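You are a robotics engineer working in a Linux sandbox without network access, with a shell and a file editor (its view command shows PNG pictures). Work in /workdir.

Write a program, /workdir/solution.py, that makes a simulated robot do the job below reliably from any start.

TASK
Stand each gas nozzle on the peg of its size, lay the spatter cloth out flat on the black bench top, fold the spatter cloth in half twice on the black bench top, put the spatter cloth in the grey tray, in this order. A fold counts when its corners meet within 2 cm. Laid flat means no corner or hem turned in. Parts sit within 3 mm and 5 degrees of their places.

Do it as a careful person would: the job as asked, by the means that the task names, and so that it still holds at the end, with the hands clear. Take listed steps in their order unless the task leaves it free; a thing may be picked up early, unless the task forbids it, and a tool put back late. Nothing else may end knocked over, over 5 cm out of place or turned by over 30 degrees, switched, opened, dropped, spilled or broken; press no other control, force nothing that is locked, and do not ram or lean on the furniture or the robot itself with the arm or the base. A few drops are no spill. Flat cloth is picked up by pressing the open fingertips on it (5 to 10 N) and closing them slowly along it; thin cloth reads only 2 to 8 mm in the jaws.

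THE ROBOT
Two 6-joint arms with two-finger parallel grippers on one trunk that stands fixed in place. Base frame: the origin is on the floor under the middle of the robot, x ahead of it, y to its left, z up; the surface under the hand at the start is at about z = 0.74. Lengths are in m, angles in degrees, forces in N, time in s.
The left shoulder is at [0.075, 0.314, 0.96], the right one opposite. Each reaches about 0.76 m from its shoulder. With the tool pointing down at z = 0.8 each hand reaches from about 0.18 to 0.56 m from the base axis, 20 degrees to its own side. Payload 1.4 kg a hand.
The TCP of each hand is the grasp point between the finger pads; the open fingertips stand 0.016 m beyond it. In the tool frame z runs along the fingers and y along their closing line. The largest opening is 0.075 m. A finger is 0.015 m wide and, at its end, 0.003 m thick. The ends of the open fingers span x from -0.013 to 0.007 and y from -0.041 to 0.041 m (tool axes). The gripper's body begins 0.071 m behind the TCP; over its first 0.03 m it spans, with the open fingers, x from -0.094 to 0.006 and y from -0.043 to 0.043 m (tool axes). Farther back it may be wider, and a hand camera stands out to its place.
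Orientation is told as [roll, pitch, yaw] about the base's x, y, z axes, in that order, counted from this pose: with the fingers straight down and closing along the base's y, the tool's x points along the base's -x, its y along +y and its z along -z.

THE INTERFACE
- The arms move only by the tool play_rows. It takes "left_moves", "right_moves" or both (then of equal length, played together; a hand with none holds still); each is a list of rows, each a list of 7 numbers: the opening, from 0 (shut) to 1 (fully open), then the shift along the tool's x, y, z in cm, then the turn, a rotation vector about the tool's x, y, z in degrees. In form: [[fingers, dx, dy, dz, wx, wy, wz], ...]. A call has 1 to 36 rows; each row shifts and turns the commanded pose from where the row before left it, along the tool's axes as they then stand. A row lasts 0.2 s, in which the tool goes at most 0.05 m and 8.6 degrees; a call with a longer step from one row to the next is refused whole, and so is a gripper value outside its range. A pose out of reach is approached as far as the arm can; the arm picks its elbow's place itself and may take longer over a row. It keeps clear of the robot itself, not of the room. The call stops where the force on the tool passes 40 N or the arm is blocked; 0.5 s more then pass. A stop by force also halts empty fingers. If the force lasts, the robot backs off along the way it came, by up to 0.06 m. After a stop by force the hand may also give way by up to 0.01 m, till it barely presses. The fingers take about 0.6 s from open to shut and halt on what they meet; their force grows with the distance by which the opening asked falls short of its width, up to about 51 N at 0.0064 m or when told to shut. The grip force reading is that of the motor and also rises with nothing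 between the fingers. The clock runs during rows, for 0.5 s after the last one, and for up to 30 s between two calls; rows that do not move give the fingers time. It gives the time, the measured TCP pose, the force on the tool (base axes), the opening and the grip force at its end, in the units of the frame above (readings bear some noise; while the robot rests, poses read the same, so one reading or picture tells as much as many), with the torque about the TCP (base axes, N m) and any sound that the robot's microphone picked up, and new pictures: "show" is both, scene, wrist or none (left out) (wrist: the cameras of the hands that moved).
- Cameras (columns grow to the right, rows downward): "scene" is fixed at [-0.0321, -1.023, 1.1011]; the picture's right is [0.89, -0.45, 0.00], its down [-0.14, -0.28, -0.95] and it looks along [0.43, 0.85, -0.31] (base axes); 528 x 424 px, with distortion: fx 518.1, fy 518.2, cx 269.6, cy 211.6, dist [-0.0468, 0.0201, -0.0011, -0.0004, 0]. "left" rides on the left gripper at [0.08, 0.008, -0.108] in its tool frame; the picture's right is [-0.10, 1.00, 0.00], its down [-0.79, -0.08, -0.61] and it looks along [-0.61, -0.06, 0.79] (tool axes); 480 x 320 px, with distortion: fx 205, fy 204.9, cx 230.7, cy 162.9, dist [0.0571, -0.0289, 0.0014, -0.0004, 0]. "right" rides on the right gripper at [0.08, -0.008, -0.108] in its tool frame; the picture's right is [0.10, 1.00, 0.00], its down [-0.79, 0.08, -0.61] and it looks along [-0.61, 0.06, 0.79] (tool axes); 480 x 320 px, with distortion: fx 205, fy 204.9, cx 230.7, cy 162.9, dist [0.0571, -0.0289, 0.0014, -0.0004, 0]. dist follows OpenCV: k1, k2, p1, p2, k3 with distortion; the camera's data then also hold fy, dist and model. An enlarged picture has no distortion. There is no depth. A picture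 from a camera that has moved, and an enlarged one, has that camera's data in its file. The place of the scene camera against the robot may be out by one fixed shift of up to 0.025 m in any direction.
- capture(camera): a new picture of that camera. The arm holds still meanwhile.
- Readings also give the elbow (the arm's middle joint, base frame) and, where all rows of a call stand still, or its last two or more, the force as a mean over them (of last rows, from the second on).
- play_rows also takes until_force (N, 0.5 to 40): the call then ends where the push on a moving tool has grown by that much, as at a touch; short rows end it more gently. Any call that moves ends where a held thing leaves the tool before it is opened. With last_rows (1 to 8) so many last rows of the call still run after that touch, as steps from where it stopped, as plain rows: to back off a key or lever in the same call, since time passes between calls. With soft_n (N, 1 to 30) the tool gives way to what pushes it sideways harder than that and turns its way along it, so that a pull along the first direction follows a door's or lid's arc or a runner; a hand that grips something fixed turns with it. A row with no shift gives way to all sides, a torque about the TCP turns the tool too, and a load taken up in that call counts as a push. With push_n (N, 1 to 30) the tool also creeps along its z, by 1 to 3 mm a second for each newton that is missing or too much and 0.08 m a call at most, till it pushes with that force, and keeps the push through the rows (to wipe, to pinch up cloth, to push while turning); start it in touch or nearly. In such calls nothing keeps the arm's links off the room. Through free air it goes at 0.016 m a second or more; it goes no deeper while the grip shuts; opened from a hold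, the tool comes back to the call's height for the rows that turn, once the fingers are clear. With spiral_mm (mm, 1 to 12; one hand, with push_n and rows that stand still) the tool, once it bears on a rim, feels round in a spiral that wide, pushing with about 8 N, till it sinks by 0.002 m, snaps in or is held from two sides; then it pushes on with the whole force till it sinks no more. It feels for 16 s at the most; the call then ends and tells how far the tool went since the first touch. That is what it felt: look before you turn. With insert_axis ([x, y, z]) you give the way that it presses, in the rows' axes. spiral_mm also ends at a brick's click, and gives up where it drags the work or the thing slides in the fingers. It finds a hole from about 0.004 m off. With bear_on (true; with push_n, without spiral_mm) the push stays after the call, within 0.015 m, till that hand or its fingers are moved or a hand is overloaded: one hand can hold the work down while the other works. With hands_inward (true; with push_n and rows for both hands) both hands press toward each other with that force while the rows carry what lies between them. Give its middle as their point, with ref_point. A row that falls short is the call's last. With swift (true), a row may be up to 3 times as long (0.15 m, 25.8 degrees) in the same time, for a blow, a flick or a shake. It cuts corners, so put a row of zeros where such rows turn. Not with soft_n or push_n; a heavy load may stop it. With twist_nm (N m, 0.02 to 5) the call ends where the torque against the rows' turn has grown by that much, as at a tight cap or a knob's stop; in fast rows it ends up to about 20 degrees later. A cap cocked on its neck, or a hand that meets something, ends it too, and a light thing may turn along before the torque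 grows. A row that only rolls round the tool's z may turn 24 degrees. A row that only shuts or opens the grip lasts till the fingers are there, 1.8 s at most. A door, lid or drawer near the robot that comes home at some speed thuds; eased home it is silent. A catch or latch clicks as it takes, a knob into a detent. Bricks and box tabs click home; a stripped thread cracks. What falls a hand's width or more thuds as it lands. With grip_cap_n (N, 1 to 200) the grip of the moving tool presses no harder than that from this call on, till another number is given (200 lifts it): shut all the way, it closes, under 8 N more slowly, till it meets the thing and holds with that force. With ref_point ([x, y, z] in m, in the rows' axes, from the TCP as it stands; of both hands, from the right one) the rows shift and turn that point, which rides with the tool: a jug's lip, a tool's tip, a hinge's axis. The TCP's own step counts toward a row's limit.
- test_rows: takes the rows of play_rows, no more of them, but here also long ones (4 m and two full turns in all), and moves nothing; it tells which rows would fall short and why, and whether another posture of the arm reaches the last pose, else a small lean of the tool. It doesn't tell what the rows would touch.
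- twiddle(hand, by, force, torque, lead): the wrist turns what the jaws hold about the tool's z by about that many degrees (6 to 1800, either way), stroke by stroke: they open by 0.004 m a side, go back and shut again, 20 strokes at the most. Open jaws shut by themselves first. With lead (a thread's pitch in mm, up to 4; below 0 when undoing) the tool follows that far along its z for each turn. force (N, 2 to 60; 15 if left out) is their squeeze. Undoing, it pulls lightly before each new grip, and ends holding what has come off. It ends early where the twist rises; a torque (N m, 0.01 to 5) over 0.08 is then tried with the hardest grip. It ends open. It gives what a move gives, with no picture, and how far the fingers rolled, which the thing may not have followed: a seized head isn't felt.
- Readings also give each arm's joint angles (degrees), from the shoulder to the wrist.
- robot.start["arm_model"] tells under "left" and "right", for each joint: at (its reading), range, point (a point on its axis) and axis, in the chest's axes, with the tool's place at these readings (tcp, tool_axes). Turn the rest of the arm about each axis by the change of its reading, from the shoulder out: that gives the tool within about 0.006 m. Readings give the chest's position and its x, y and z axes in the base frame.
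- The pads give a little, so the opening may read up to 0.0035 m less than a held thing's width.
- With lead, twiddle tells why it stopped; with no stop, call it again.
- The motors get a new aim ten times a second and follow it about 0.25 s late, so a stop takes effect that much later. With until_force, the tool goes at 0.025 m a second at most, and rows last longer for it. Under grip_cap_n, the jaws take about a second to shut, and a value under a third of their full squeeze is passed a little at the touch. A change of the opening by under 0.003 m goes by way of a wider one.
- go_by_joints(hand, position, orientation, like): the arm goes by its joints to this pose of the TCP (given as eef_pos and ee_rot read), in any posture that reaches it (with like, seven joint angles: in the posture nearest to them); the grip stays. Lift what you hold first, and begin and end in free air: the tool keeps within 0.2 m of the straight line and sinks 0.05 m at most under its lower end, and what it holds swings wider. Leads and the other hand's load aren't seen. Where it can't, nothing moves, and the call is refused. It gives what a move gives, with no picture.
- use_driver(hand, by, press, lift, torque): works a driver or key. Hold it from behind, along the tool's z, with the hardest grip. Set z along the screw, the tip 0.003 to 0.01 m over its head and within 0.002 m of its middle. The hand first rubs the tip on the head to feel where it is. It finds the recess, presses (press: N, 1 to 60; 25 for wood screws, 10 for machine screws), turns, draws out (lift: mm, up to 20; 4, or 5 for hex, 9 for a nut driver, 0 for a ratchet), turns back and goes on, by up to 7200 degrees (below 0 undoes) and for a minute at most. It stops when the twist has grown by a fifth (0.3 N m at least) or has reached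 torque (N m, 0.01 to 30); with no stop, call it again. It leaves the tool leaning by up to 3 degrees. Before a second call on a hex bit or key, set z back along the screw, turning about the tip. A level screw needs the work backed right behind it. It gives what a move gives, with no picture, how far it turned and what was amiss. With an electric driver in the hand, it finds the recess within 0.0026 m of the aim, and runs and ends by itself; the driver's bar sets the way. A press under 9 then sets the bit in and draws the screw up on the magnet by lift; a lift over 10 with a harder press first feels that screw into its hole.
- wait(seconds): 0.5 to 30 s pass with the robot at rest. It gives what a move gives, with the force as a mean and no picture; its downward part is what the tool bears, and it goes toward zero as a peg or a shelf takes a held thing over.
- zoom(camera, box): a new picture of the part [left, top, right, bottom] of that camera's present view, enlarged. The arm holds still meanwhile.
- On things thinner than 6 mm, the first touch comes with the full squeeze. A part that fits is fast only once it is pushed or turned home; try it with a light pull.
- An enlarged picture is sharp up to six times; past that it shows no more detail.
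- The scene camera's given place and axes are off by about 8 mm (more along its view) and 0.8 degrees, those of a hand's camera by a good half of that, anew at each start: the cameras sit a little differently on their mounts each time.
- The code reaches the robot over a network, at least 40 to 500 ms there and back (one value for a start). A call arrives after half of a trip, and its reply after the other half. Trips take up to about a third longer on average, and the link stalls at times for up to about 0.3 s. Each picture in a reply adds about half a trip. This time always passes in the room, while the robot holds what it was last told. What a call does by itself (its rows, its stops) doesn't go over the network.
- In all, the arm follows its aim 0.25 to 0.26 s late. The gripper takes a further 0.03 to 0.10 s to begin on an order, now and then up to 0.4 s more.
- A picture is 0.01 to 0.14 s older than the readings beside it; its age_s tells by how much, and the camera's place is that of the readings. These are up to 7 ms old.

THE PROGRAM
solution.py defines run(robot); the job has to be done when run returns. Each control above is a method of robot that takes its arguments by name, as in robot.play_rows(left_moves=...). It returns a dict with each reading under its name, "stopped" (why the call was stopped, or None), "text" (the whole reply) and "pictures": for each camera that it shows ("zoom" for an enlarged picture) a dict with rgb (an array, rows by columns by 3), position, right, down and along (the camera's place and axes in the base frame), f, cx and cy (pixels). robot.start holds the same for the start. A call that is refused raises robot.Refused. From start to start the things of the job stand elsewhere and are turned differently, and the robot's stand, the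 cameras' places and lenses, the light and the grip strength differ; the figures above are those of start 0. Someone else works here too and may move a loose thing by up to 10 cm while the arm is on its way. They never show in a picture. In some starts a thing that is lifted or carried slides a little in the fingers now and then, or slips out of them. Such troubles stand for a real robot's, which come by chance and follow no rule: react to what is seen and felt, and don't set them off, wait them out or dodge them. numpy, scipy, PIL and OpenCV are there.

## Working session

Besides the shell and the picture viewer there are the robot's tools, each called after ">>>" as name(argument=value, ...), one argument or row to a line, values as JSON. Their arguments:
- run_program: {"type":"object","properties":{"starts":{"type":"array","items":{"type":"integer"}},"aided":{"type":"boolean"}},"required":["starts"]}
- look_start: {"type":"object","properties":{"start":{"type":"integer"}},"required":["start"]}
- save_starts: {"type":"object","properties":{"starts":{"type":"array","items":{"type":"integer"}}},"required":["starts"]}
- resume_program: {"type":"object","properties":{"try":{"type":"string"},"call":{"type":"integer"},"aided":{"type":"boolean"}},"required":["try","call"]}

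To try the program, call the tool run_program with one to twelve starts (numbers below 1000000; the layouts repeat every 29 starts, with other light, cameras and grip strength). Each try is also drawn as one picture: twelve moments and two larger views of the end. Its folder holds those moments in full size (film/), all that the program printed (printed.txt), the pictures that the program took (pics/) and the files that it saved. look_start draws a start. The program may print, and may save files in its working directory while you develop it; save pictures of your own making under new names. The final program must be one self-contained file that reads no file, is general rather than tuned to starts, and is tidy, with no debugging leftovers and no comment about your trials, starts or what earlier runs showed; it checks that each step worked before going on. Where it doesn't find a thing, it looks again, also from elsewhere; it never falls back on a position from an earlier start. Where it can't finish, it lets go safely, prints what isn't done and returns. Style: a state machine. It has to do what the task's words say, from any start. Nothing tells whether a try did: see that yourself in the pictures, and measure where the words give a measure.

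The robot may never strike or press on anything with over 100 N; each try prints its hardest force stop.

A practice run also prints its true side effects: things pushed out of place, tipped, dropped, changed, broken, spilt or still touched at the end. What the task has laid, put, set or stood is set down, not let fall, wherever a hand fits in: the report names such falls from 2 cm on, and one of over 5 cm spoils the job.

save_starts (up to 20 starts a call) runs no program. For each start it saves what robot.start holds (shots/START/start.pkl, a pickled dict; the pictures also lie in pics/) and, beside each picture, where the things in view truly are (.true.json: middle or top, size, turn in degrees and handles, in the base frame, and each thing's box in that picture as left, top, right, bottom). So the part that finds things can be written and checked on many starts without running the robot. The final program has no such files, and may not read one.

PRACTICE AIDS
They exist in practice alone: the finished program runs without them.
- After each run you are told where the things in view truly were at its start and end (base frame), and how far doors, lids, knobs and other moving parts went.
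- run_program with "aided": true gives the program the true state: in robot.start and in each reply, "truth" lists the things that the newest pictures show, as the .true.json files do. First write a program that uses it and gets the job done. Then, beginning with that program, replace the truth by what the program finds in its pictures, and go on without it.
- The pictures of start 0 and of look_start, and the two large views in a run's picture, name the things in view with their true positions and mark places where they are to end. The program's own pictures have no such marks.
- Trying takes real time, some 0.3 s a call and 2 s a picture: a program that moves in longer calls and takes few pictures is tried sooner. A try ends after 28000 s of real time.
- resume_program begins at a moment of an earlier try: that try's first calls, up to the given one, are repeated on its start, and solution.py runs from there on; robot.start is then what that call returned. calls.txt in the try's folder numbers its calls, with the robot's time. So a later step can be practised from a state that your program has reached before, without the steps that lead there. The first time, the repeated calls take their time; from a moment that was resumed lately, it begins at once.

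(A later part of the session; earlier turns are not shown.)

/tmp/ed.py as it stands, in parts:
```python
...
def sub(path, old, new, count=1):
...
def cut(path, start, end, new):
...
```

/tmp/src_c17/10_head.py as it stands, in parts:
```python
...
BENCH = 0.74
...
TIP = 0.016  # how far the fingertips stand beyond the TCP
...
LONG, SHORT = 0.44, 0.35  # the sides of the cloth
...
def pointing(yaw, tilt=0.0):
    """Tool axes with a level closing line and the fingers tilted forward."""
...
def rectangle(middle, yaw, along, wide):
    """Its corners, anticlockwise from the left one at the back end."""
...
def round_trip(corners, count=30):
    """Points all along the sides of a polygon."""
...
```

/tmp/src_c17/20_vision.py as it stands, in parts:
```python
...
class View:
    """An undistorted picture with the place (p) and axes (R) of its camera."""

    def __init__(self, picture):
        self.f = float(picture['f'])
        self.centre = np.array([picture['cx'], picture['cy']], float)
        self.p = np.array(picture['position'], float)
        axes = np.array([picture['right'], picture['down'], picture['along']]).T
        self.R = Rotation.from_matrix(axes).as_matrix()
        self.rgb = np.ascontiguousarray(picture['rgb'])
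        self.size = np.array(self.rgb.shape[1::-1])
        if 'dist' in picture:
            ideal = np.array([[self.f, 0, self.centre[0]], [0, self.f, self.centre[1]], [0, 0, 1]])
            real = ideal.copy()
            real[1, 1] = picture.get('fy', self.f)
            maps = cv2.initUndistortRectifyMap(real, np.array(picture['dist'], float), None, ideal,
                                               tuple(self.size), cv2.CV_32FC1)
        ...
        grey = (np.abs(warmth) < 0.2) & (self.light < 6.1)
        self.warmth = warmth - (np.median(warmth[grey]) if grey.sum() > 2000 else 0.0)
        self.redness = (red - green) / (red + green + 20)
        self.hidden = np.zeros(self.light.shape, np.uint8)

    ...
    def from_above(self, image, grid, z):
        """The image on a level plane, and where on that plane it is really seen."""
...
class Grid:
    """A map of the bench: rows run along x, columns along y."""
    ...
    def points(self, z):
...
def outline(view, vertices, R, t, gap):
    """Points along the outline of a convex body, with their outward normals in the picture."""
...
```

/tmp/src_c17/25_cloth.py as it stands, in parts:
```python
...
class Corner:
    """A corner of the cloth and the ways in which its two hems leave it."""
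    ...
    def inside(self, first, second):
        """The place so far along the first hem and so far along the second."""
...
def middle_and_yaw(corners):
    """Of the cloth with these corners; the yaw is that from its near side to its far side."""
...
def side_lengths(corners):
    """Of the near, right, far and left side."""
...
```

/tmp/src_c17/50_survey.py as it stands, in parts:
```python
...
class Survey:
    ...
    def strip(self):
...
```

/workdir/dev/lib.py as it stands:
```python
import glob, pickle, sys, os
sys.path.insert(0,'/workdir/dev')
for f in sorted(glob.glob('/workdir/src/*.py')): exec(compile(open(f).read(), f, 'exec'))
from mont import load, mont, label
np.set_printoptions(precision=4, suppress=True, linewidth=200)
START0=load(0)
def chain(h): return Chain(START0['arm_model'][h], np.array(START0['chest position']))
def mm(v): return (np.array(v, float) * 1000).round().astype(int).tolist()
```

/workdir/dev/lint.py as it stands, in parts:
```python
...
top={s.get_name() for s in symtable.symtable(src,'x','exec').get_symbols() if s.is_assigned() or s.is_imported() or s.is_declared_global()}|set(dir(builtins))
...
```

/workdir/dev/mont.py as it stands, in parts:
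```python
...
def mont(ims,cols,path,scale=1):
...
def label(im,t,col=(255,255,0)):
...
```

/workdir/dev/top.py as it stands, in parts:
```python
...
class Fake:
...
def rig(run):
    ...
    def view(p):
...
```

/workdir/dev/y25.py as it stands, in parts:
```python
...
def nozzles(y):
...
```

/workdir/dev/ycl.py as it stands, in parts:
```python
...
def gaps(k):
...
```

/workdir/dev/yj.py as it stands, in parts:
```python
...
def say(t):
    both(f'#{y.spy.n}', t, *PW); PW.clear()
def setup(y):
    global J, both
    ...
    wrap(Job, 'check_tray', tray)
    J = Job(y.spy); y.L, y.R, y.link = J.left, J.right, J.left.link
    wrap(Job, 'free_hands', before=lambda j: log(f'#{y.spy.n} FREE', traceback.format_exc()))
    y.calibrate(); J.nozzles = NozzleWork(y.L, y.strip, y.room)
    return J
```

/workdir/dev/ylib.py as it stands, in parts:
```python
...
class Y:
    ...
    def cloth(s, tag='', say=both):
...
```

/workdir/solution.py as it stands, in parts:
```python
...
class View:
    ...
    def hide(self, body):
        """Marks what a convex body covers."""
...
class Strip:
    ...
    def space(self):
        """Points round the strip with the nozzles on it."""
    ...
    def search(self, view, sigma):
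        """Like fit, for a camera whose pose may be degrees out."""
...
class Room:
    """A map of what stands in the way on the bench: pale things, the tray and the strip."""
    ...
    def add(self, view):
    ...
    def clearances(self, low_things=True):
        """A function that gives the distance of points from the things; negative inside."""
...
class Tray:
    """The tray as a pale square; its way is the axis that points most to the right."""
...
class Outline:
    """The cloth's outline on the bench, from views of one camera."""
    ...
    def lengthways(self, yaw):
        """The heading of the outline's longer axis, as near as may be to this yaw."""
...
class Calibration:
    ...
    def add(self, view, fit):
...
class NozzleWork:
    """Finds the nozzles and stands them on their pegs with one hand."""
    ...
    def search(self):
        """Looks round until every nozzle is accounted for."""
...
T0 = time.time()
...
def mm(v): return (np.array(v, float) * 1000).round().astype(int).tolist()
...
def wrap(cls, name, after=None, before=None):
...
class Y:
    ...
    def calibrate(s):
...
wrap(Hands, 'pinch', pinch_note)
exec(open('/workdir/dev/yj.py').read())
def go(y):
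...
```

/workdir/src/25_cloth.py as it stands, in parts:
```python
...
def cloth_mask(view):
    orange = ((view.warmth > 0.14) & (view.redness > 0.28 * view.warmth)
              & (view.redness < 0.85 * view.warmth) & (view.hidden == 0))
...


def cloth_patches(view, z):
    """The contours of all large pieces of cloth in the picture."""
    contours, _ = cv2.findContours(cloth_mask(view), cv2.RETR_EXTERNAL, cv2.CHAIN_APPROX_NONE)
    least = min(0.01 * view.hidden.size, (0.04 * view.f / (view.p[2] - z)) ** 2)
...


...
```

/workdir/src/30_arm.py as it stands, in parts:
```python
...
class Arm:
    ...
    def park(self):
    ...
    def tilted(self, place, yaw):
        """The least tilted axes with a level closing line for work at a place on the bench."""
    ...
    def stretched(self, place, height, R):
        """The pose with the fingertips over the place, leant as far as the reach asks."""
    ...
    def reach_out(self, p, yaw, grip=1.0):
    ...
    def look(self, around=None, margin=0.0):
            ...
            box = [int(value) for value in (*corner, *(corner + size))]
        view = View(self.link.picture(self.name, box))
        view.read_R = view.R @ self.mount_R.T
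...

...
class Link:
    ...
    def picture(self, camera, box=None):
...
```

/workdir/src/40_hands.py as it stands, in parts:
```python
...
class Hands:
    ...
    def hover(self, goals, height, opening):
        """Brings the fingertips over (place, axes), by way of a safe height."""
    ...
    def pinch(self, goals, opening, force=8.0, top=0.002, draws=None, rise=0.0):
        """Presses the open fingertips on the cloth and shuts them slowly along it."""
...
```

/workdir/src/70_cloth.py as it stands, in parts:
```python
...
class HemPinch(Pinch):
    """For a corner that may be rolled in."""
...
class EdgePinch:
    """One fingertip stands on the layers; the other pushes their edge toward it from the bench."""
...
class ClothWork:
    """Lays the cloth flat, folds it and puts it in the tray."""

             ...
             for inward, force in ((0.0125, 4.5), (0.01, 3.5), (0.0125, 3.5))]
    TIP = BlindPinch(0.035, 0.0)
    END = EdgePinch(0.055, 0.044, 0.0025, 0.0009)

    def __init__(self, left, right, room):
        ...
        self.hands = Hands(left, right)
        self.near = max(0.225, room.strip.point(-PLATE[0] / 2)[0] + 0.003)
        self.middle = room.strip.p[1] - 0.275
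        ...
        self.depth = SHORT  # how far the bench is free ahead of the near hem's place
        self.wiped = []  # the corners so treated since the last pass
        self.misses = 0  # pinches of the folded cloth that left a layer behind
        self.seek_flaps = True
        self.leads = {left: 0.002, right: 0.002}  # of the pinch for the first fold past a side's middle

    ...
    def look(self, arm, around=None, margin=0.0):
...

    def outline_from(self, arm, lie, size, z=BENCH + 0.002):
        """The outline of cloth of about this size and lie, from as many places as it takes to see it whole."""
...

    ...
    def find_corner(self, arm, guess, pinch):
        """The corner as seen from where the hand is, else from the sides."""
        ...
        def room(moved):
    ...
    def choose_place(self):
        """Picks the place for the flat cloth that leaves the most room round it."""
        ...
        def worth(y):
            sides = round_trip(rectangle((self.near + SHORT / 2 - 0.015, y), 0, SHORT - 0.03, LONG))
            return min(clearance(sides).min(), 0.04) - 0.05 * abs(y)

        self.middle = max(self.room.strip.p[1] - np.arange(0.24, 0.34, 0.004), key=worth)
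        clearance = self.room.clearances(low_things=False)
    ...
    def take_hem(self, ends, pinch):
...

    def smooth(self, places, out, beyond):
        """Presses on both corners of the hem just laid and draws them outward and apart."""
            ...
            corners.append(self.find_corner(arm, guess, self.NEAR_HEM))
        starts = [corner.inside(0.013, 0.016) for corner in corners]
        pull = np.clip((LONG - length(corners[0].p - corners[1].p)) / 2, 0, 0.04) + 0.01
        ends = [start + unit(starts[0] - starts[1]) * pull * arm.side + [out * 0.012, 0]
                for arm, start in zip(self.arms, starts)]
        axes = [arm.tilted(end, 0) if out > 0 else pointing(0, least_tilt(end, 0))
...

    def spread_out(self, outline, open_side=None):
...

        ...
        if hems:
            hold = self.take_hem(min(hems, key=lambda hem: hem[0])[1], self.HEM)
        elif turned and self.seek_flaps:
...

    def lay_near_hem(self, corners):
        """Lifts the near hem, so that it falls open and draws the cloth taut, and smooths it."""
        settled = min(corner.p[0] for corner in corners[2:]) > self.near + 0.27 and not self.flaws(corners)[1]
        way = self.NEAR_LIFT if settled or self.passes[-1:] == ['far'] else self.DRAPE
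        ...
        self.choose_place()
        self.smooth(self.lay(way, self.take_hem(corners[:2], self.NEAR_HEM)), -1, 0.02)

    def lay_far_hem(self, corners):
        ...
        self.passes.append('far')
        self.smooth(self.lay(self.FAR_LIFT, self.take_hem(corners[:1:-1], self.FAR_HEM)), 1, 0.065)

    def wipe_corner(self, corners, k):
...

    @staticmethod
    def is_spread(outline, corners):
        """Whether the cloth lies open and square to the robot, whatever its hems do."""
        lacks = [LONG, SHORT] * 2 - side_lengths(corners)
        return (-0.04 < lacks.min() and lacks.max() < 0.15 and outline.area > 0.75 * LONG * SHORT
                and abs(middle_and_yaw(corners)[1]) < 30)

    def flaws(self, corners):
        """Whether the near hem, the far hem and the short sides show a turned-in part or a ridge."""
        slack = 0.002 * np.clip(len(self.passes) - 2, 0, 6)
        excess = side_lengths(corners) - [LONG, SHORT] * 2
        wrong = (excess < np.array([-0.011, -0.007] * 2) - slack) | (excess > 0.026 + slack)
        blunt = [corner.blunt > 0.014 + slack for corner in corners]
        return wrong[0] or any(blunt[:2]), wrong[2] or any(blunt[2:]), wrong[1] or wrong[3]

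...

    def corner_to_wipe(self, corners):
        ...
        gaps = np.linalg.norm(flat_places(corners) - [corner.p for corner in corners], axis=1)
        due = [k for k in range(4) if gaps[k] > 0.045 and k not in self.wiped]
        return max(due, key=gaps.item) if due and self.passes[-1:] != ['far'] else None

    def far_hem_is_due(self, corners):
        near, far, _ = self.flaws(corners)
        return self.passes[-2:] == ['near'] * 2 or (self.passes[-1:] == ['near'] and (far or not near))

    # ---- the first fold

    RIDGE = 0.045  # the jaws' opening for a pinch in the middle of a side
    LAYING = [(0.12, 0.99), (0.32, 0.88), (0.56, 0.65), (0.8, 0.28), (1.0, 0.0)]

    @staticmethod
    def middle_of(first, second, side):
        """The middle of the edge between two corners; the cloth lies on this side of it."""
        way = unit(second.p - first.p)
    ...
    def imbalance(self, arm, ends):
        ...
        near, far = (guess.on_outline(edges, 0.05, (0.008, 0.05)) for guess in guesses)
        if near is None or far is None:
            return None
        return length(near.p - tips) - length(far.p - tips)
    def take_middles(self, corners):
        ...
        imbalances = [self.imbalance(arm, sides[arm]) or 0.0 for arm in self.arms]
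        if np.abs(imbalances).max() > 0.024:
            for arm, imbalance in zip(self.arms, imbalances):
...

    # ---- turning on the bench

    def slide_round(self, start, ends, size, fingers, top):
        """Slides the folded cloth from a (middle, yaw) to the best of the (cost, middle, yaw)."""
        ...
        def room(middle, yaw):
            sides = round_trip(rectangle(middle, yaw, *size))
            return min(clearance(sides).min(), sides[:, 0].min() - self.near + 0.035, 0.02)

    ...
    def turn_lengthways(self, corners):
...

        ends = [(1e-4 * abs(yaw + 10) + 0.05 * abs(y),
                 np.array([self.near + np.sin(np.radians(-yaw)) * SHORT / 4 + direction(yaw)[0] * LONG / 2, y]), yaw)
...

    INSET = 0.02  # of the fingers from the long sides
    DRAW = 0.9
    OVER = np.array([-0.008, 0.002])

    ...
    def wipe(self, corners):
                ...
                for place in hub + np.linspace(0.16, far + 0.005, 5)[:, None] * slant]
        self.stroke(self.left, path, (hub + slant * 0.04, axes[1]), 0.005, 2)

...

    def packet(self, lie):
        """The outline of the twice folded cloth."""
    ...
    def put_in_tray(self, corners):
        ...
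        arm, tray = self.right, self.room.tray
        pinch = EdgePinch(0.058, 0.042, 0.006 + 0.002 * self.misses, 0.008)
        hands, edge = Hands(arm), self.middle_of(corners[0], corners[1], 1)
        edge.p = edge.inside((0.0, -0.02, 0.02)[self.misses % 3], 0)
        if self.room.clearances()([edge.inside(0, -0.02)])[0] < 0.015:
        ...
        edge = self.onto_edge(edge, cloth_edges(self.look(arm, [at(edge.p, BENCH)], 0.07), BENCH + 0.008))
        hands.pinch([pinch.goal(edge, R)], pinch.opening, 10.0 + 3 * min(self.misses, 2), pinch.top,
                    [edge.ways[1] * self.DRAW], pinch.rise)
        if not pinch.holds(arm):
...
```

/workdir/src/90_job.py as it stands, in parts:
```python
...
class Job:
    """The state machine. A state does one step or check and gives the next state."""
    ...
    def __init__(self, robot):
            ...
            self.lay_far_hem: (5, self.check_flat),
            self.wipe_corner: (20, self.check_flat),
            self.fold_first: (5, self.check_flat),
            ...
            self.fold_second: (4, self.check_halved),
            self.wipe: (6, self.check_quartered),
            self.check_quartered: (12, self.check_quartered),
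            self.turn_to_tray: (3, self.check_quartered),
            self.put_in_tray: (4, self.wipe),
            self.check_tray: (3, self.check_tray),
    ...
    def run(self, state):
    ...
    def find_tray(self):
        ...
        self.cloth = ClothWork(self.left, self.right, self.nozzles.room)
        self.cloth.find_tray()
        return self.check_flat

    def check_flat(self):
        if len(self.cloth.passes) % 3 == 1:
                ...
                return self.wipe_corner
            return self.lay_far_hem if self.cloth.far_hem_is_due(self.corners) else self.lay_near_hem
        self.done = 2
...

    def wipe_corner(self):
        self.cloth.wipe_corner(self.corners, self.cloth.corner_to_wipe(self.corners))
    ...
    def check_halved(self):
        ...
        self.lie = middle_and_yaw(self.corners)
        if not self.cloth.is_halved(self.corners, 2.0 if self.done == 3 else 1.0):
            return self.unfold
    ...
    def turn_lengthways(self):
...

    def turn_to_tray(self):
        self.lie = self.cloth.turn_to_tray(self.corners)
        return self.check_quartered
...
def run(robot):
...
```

```bash
cd /workdir; rm -rf /tmp/src_c18; cp -r src /tmp/src_c18; cat > /tmp/e1.py <<'P'
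exec(open('/tmp/ed.py').read())
V,C,A,W,J,H='src/20_vision.py','src/25_cloth.py','src/30_arm.py','src/70_cloth.py','src/90_job.py','src/40_hands.py'
sub(V,'''    def __init__(self, picture):
        self.f''','''    def __init__(self, picture, usual_cast=1.0):
        self.f''')
sub(V,'''        self.warmth = warmth - (np.median(warmth[grey]) if grey.sum() > 2000 else 0.0)
''','''        self.cast = min(np.median(warmth[grey]) if grey.sum() > 2000 else 0.0, usual_cast + 0.02)
        self.warmth = warmth - self.cast
        self.glare = (red > 225) & (blue < red - 28) & (blue > 0.35 * red) & (self.warmth > 0.1)
''')
sub(A,"view = View(self.link.picture(self.name, box))","view = View(self.link.picture(self.name, box), self.lens.cast)")
cut(C,"    orange = ((view.warmth","\n\ndef cloth_patches",'''    """Which pixels are orange, or overexposed orange."""
    orange = (view.warmth > 0.14) & (view.redness > 0.28 * view.warmth) & (view.redness < 0.85 * view.warmth)
    mask = (orange | view.glare) & (view.hidden == 0)
    return cv2.morphologyEx(mask.astype(np.uint8), cv2.MORPH_OPEN, np.ones((3, 3)))
''')
sub(W,"self.near = max(0.225,","self.near = max(0.24,")
sub(W,'''            sides = round_trip(rectangle((self.near + SHORT / 2 - 0.015, y), 0, SHORT - 0.03, LONG))
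            return min(clearance(sides).min(), 0.04) - 0.05 * abs(y)
''','''            sides = round_trip(rectangle((self.near + SHORT / 2 - 0.015, y), 0, SHORT - 0.03, LONG))
            rooms = np.minimum(clearance(sides), 0.04)
            return rooms[sides[:, 0] < self.near + 0.28].min() + 0.3 * rooms.min() - 0.05 * abs(y)
''')
sub(W,"self.leads = {left: 0.002, right: 0.002}","self.leads = {left: 0.005, right: 0.005}")
sub(W,'''        self.wiped = []  # the corners so treated since the last pass
''','''        self.wiped = []  # the corners so treated since the last pass
        self.drawn = False  # whether the far hem has been drawn out since the last pass
''')
sub(W,'''        self.wiped = []
        self.hands.follow''','''        self.wiped, self.drawn = [], False
        self.hands.follow''')
cut(W,"    def smooth(self, places, out, beyond):","        starts = [corner.inside(0.013",'''    def smooth(self, places, out, beyond=(0.0, 0.0)):
        """Presses on both corners of a hem, which lie so far beyond the places, and draws them out and apart."""
        corners = []
        for arm, place in zip(self.arms, places):
            guess = Corner(place + np.multiply(beyond, [out, arm.side]),
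                           [np.array([0.0, -arm.side]), np.array([-out, 0.0])])
            corners.append(self.find_corner(arm, guess, self.NEAR_HEM))
''')
sub(W,"self.NEAR_HEM)), -1, 0.02)","self.NEAR_HEM)), -1, (0.02, 0.025))")
sub(W,"self.FAR_HEM)), 1, 0.065)\n",'''self.FAR_HEM)), 1, (0.065, 0.025))

    def draw_far_hem(self, corners):
        """Smooths the far hem where it lies."""
        self.drawn = True
        places = [corner.p for corner in corners[:1:-1]]
        self.hands.hover([(place - [0.03, 0.03 * arm.side], arm.tilted(place, 0))
                          for arm, place in zip(self.arms, places)], 0.075, self.HEM.opening)
        self.smooth(places, 1)
''')
sub(W,"self.near + 0.27 and not self.flaws(corners)[1]","self.near + 0.27")
cut(W,"        due = [k for k in range(4) if gaps[k]","    # ---- the first fold",'''        due = [k for k in range(4) if gaps[k] > 0.045 and k not in self.wiped]
        pleated = side_lengths(corners)[1::2].max() < SHORT - 0.045
        return max(due, key=gaps.item) if due and not pleated and self.passes[-1:] != ['far'] else None

    def far_hem_is_loose(self, corners):
        """Whether the near hem lies well and the far corners lie open, but not far enough out."""
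        near, far, sides = self.flaws(corners)
        return (self.passes[-1:] == ['near'] and not self.drawn and not near and (far or sides)
                and max(corner.blunt for corner in corners[2:]) < 0.03)

    def far_hem_is_due(self, corners):
        near, far, _ = self.flaws(corners)
        return self.passes[-2:] == ['near'] * 2 or (self.passes[-1:] == ['near'] and (far or not near))

''')
sub(W,"if np.abs(imbalances).max() > 0.024:","if np.abs(imbalances).max() > 0.027:")
sub(W,'''        if near is None or far is None:
            return None''','''        if near is None or far is None or max(near.blunt, far.blunt) > 0.008:
            return None''')
cut(W,'''    @staticmethod
    def is_halved(corners, slack=1.0):''',"    # ---- turning on the bench",'''    @staticmethod
    def is_halved(corners):
        """Whether the outline, seen along the crease, is that of the cloth with its corners met."""
        near, crease, far, hems = side_lengths(corners) - [SHORT / 2, LONG] * 2
        return (max(abs(near), abs(far)) < 0.017 and abs(near + far) < 0.022 and abs(crease) < 0.025
                and -0.02 < hems < 0.035 and max(corner.blunt for corner in corners) < 0.03)

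    @staticmethod
    def is_still_halved(outline):
        size = np.sort(cv2.minAreaRect(outline.hull.astype(np.float32))[1])
        return abs(size[0] - SHORT / 2 - 0.02) < 0.05 and abs(size[1] - LONG) < 0.08

''')
cut(W,"        ends = [(1e-4 * abs(yaw + 10)","\n    def turn_to_tray",'''        ends = []
        for y, yaw in itertools.product(self.middle + np.arange(-0.2, 0.15, 0.01), range(-35, 1, 5)):
            box = rectangle((0.0, y), yaw, LONG, SHORT / 2)
            if box[0, 1] < self.room.strip.p[1] - 0.17:
                x = self.near - 0.015 - box[:, 0].min()
                ends.append((1e-4 * abs(yaw + 10) + 0.05 * abs(y), np.array([x, y]), yaw))
        return self.slide_round(middle_and_yaw(corners), ends, (LONG, SHORT / 2), fingers, 0.003)
''')
sub(W,"sides[:, 0].min() - self.near + 0.035, 0.02)","sides[:, 0].min() - self.near + 0.04, 0.02)")
sub(W,"OVER = np.array([-0.008, 0.002])","OVER = np.array([-0.004, 0.007])")
sub(W,"INSET = 0.02  #","INSET = 0.022  #")
sub(W,"axes[1]), 0.005, 2)","axes[1]), 0.005, 3)")
sub(W,"pinch = EdgePinch(0.058, 0.042, 0.006 + 0.002 * self.misses, 0.008)","shift, rise, least = self.CREASE_PINCHES[min(self.misses, len(self.CREASE_PINCHES) - 1)]\n        pinch = EdgePinch(0.058, 0.042, rise, least)")
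sub(W,"edge.p = edge.inside((0.0, -0.02, 0.02)[self.misses % 3], 0)","edge.p = edge.inside(shift, 0)")
sub(W,"10.0 + 3 * min(self.misses, 2), pinch.top,\n                    [edge","13.0, pinch.top, [edge")
sub(W,'''    def packet(self, lie):''','''    # of each try: how far from the crease's middle, the packet's height, and the least width that will do
    CREASE_PINCHES = [(-0.02, 0.008, 0.008), (-0.03, 0.006, 0.008), (0.0, 0.006, 0.006), (-0.02, 0.008, 0.002)]

    def packet(self, lie):''')
sub(W,"hold = self.take_hem(min(hems, key=lambda hem: hem[0])[1], self.HEM)","hold = self.take_hem(min(hems, key=lambda hem: hem[0])[1], self.HEM if open_side is None else self.TOP_HEM)")
sub(W,"    TIP = BlindPinch","    TOP_HEM = HemPinch(0.033, 0.02, top=0.003, force=4.5)\n    TIP = BlindPinch")
sub(J,'''            self.wipe_corner: (20''','''            self.draw_far_hem: (8, self.check_flat),
            self.wipe_corner: (20''')
sub(J,'''            return self.lay_far_hem if''','''            if self.cloth.far_hem_is_loose(self.corners):
                return self.draw_far_hem
            return self.lay_far_hem if''')
sub(J,'''    def wipe_corner(self):''','''    def draw_far_hem(self):
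        self.cloth.draw_far_hem(self.corners)
        return self.check_flat

    def wipe_corner(self):''')
sub(J,"        if not self.cloth.is_halved(self.corners, 2.0 if self.done == 3 else 1.0):","        if not (self.cloth.is_still_halved(self.outline) if self.done == 3 else self.cloth.is_halved(self.corners)):")
sub(J,"self.put_in_tray: (4,","self.put_in_tray: (5,")
sub(J,"self.wipe: (6,","self.wipe: (8,")
P
python /tmp/e1.py; sed -i "s/{j.cloth.passes\[-1\]\[0\]}{\"\".join(map(str, j.cloth.wiped))}/{j.cloth.passes[-1][0]}{\"\".join(map(str, j.cloth.wiped))}{\"d\"*j.cloth.drawn}/" dev/yj.py; grep -n "is_halved\|lengths = side" src/*.py; git diff --stat 2>/dev/null | tail -1
```

```text
src/70_cloth.py:513:    def is_halved(corners):
src/70_cloth.py:660:        lengths = side_lengths(corners) - [SHORT / 2 + 0.005, LONG / 2 + 0.008] * 2
src/90_job.py:139:        if not (self.cloth.is_still_halved(self.outline) if self.done == 3 else self.cloth.is_halved(self.corners)):
```

```bash
cd /workdir; cat > /tmp/e2.py <<'P'
exec(open('/tmp/ed.py').read())
W,J='src/70_cloth.py','src/90_job.py'
sub(W,"def smooth(self, places, out, beyond=(0.0, 0.0)):","def smooth(self, places, out, beyond=(0.0, 0.0), draws=(0.012, 0.012)):")
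sub(W,'''pull * arm.side + [out * 0.012, 0]
                for arm, start in zip(self.arms, starts)]''','''pull * arm.side + [out * draw, 0]
                for arm, start, draw in zip(self.arms, starts, draws)]''')
sub(W,'''        self.smooth(places, 1)
''','''        lacks = np.clip(SHORT - side_lengths(corners)[[3, 1]], 0, 0.03)
        room = self.near + self.depth + 0.01 - np.array(places)[:, 0]
        self.smooth(places, 1, draws=np.clip(lacks + 0.006, 0, np.maximum(room, 0.0)))
''')
sub(J,'''        if not (self.cloth.is_still_halved(self.outline) if self.done == 3 else self.cloth.is_halved(self.corners)):
''','''        if not (self.cloth.is_halved(self.corners) or self.done == 3 and self.cloth.is_still_halved(self.outline)):
''')
P
python /tmp/e2.py; python - <<'P'
s=open('/workdir/dev/yj.py').read()
s=s.replace("def setup(y):","def setup(y, cal=True):").replace("    y.calibrate(); J.nozzles = NozzleWork(y.L, y.strip, y.room)\n","    if cal: y.calibrate(); J.nozzles = NozzleWork(y.L, y.strip, y.room)\n")
s=s.replace("    J = Job(y.spy)","""    def surveyed(j, r):
        pickle.dump((y.L.offsets, y.L.shift, y.R.offsets, y.R.shift, j.nozzles.strip.pose), open('cal.pkl', 'wb'))
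    wrap(Job, 'survey', surveyed)
    wrap(Job, 'find_tray', before=lambda j: say(f'noz t{round(time.time() - T0)}'))
    J = Job(y.spy)""")
open('/workdir/dev/yj.py','w').write(s)
P
cat > dev/y30.py <<'P'
exec(open('/workdir/dev/yj.py').read())
def go(y):
    J = setup(y, False)
    J.rules[J.spread_out] = (3, J.check_flat); J.rules[J.check_flat] = (10, J.check_flat)
    J.rules[J.fold_first] = (2, J.check_flat); J.rules[J.unfold] = (1, J.check_flat); J.rules[J.wipe] = (3, J.check_quartered)
    J.run(J.survey)
P
dev/y.sh dev/y30.py; python dev/lint.py solution.py; cat > /tmp/t11.py <<'P'
import sys; sys.argv=['x']; __name__='t'
exec(open('/workdir/dev/top.py').read())
class Stop(Exception): pass
for k in (7,22,26,17,13,9,14,21):
    P,view,arms,strip=rig(f'088_start{k}'); room=Room(strip)
    T=open(f'/workdir/runs/088_start{k}/printed.txt').read(); n1=int(re.search(r'#(\d+) f1',T).group(1))
    for p in P:
        if p['cam']=='scene' or p['box'] is not None or p['n']>n1: continue
        if p['state'][p['cam']+'_eef_pos'][2]>.97:
            v=view(p); v.hide(strip.space()); room.add(v); last=v
            if p['cam']=='right': room.tray=Tray(v)
    w=ClothWork(arms['left'],arms['right'],room); w.choose_place()
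    o=Outline([last]); c=o.corners(o.lengthways(-45))
    w.hands.slide=lambda *a:None
    end=w.turn_lengthways(c); cl=room.clearances()(round_trip(rectangle(*end,LONG,SHORT/2))).min()
    print(k,mm([strip.p[1],w.near,w.middle,w.depth]),w.is_halved(c),w.is_still_halved(o),end,mm(cl))
P
python /tmp/t11.py
```

```text
attr read 2812
name setup 2814
attr L 2790
attr L 2788
attr L 2788
attr L 2791
attr L 2791
global setup go
7 [210, 240, -74, 300] True True [array([ 0.4518, -0.0738]), -5] 39
22 [305, 240, 13, 350] True True [array([ 0.4569, -0.0372]), -10] 24
26 [211, 240, -69, 345] True True [array([ 0.4518, -0.0689]), -5] 31
17 [209, 242, -71, 350] True True [array([ 0.4471, -0.0506]), 0] 59
13 [414, 287, 134, 315] True True [array([0.5034, 0.0039]), -10] 46
9 [306, 299, 34, 350] True True [array([ 0.5163, -0.0157]), -10] 28
14 [309, 240, 17, 350] True True [array([ 0.4569, -0.0034]), -10] 109
21 [408, 293, 96, 350] False True [array([ 0.5096, -0.0037]), -10] 56
```

```bash
cd /workdir; cat > /tmp/t12.py <<'P'
import sys; sys.argv=['x']; __name__='t'
exec(open('/workdir/dev/top.py').read())
ims=[]
for k,ns in ((17,(162,179)),(14,(259,276))):
    P,view,arms,strip=rig(f'088_start{k}'); room=Room(strip)
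    print([t for p in P[:6] for t in p['truth'] if 'tray' not in t['name'] and 'nozzle' not in t['name'] and 'peg' not in t['name'] and 'spatter' not in t['name']][:3])
    for p in P:
        if p['cam']=='scene' or p['box'] is not None or p['n']>ns[1]+3: continue
        if p['state'][p['cam']+'_eef_pos'][2]>.97:
            v=view(p); v.hide(strip.space()); room.add(v)
            if p['cam']=='right': room.tray=Tray(v)
            if p['n']>=ns[0]:
                g=Grid((.1,-.6),(.95,.65),.0026); im,seen=v.from_above(v.rgb,g,.74); im=im.copy(); im[~seen]//=3
                c=room.clearances()(g.points(0)[:,:2]).reshape(g.shape)
                cs,_=cv2.findContours((c<0).astype(np.uint8),cv2.RETR_LIST,cv2.CHAIN_APPROX_NONE); cv2.drawContours(im,cs,-1,(255,0,0),1)
                ims.append(label(np.ascontiguousarray(im[::-1,::-1]),f"{k} {p['n']}"))
mont(ims,2,'/workdir/view/a.png',1.3)
P
python /tmp/t12.py
```

```text
[{'name': 'black bench top', 'top': [0.55, -0.08, 0.74], 'size': [1.18, 0.68], 'yaw': -90.0}, {'name': 'wide bush', 'centre': [0.395, 0.74, 0.757], 'size': [0.025, 0.025, 0.025], 'yaw': -90.0, 'tilt': 0, 'foot_top_z': [0.745, 0.77]}, {'name': 'corner boss', 'centre': [0.45, 0.74, 0.757], 'size': [0.02, 0.02, 0.025], 'yaw': -90.0, 'tilt': 0, 'foot_top_z': [0.745, 0.77]}]
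[{'name': 'black bench top', 'top': [0.5, 0.02, 0.74], 'size': [1.18, 0.68], 'yaw': -90.0}, {'name': 'wide bush', 'centre': [0.345, 0.84, 0.757], 'size': [0.025, 0.025, 0.025], 'yaw': -90.0, 'tilt': 0, 'foot_top_z': [0.745, 0.77]}, {'name': 'corner boss', 'centre': [0.4, 0.84, 0.757], 'size': [0.02, 0.02, 0.025], 'yaw': -90.0, 'tilt': 0, 'foot_top_z': [0.745, 0.77]}]
```

View /workdir/view/a.png

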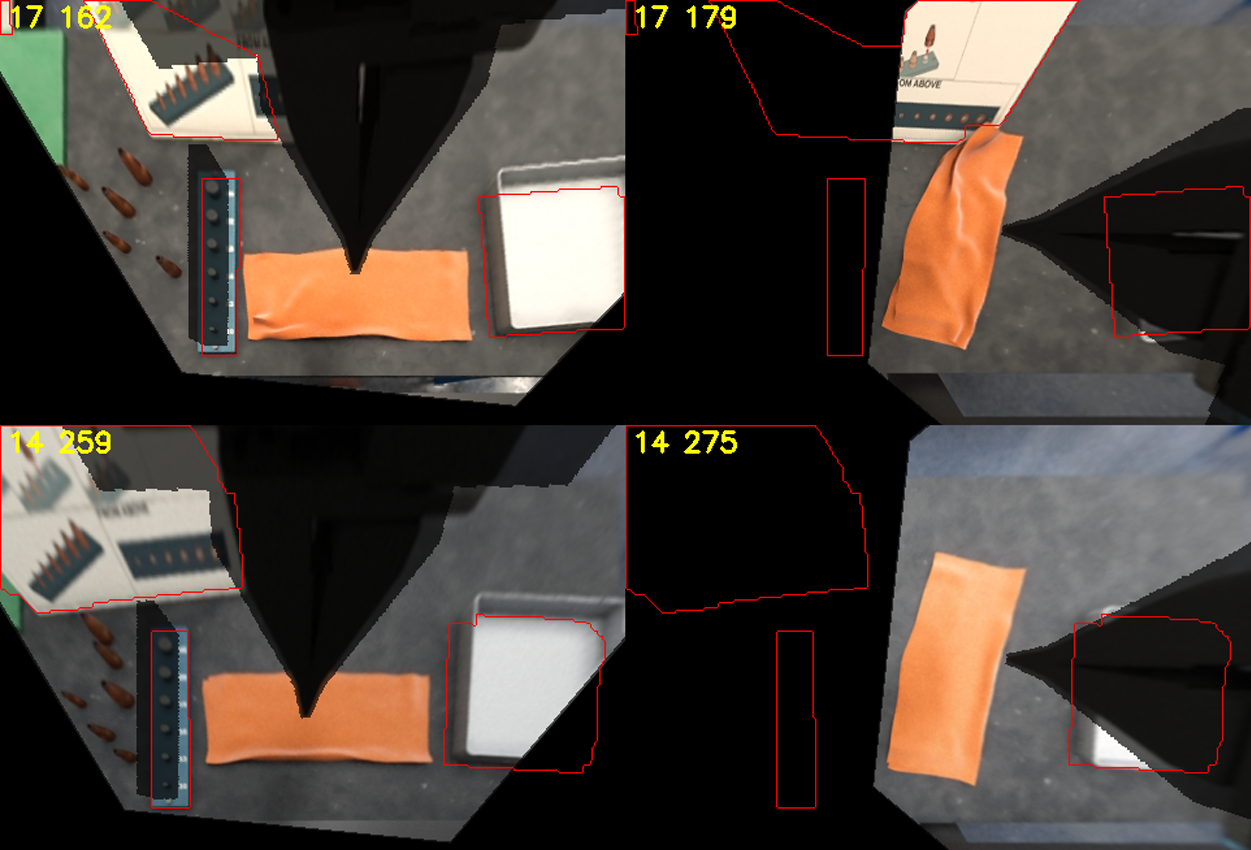

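```bash
cd /workdir; cat > /tmp/e3.py <<'P'
exec(open('/tmp/ed.py').read())
W,J='src/70_cloth.py','src/90_job.py'
sub(W,'''    def outline_from(self''','''    def look_ahead(self):
        """Maps the back of the bench from the side, where the fingers do not hide it."""
        self.right.park()
        self.left.reach_out([self.near + 0.17, max(self.middle - 0.1, -0.08), 0.99], -85, 0.0)
        self.room.add(self.look(self.left))

    def outline_from(self''')
sub(W,'''        ends = []
        for y, yaw in''','''        self.look_ahead()
        ends = []
        for y, yaw in''')
sub(J,'''        self.cloth.find_tray()
        return self.check_flat
''','''        self.cloth.find_tray()
        self.cloth.look_ahead()
        return self.check_flat
''')
P
python /tmp/e3.py; cat > /tmp/t13.py <<'P'
import sys; sys.argv=['x']; __name__='t'
exec(open('/workdir/dev/top.py').read())
P,view,arms,strip=rig(f'088_start7'); L=arms['left']
for near in (.24,.3):
  for y in (-.08,0,.04):
    p,R=L.stretched([near+.17,y],.99-BENCH-TIP,pointing(-85)); print(near,y,p,R[:,2])
P
python /tmp/t13.py; dev/y.sh dev/y30.py
```

```text
0.24 -0.08 [ 0.4056 -0.0752  0.9886] [ 0.2755 -0.2992 -0.9135]
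0.24 0 [0.4075 0.0022 0.9897] [ 0.1578 -0.1354 -0.9781]
0.24 0.04 [0.4073 0.042  0.9897] [ 0.1669 -0.124  -0.9781]
0.3 -0.08 [ 0.4638 -0.0742  0.9876] [ 0.3886 -0.3603 -0.848 ]
0.3 0 [0.4656 0.0032 0.989 ] [ 0.276  -0.202  -0.9397]
0.3 0.04 [0.4663 0.0424 0.9894] [ 0.2327 -0.1477 -0.9613]
```

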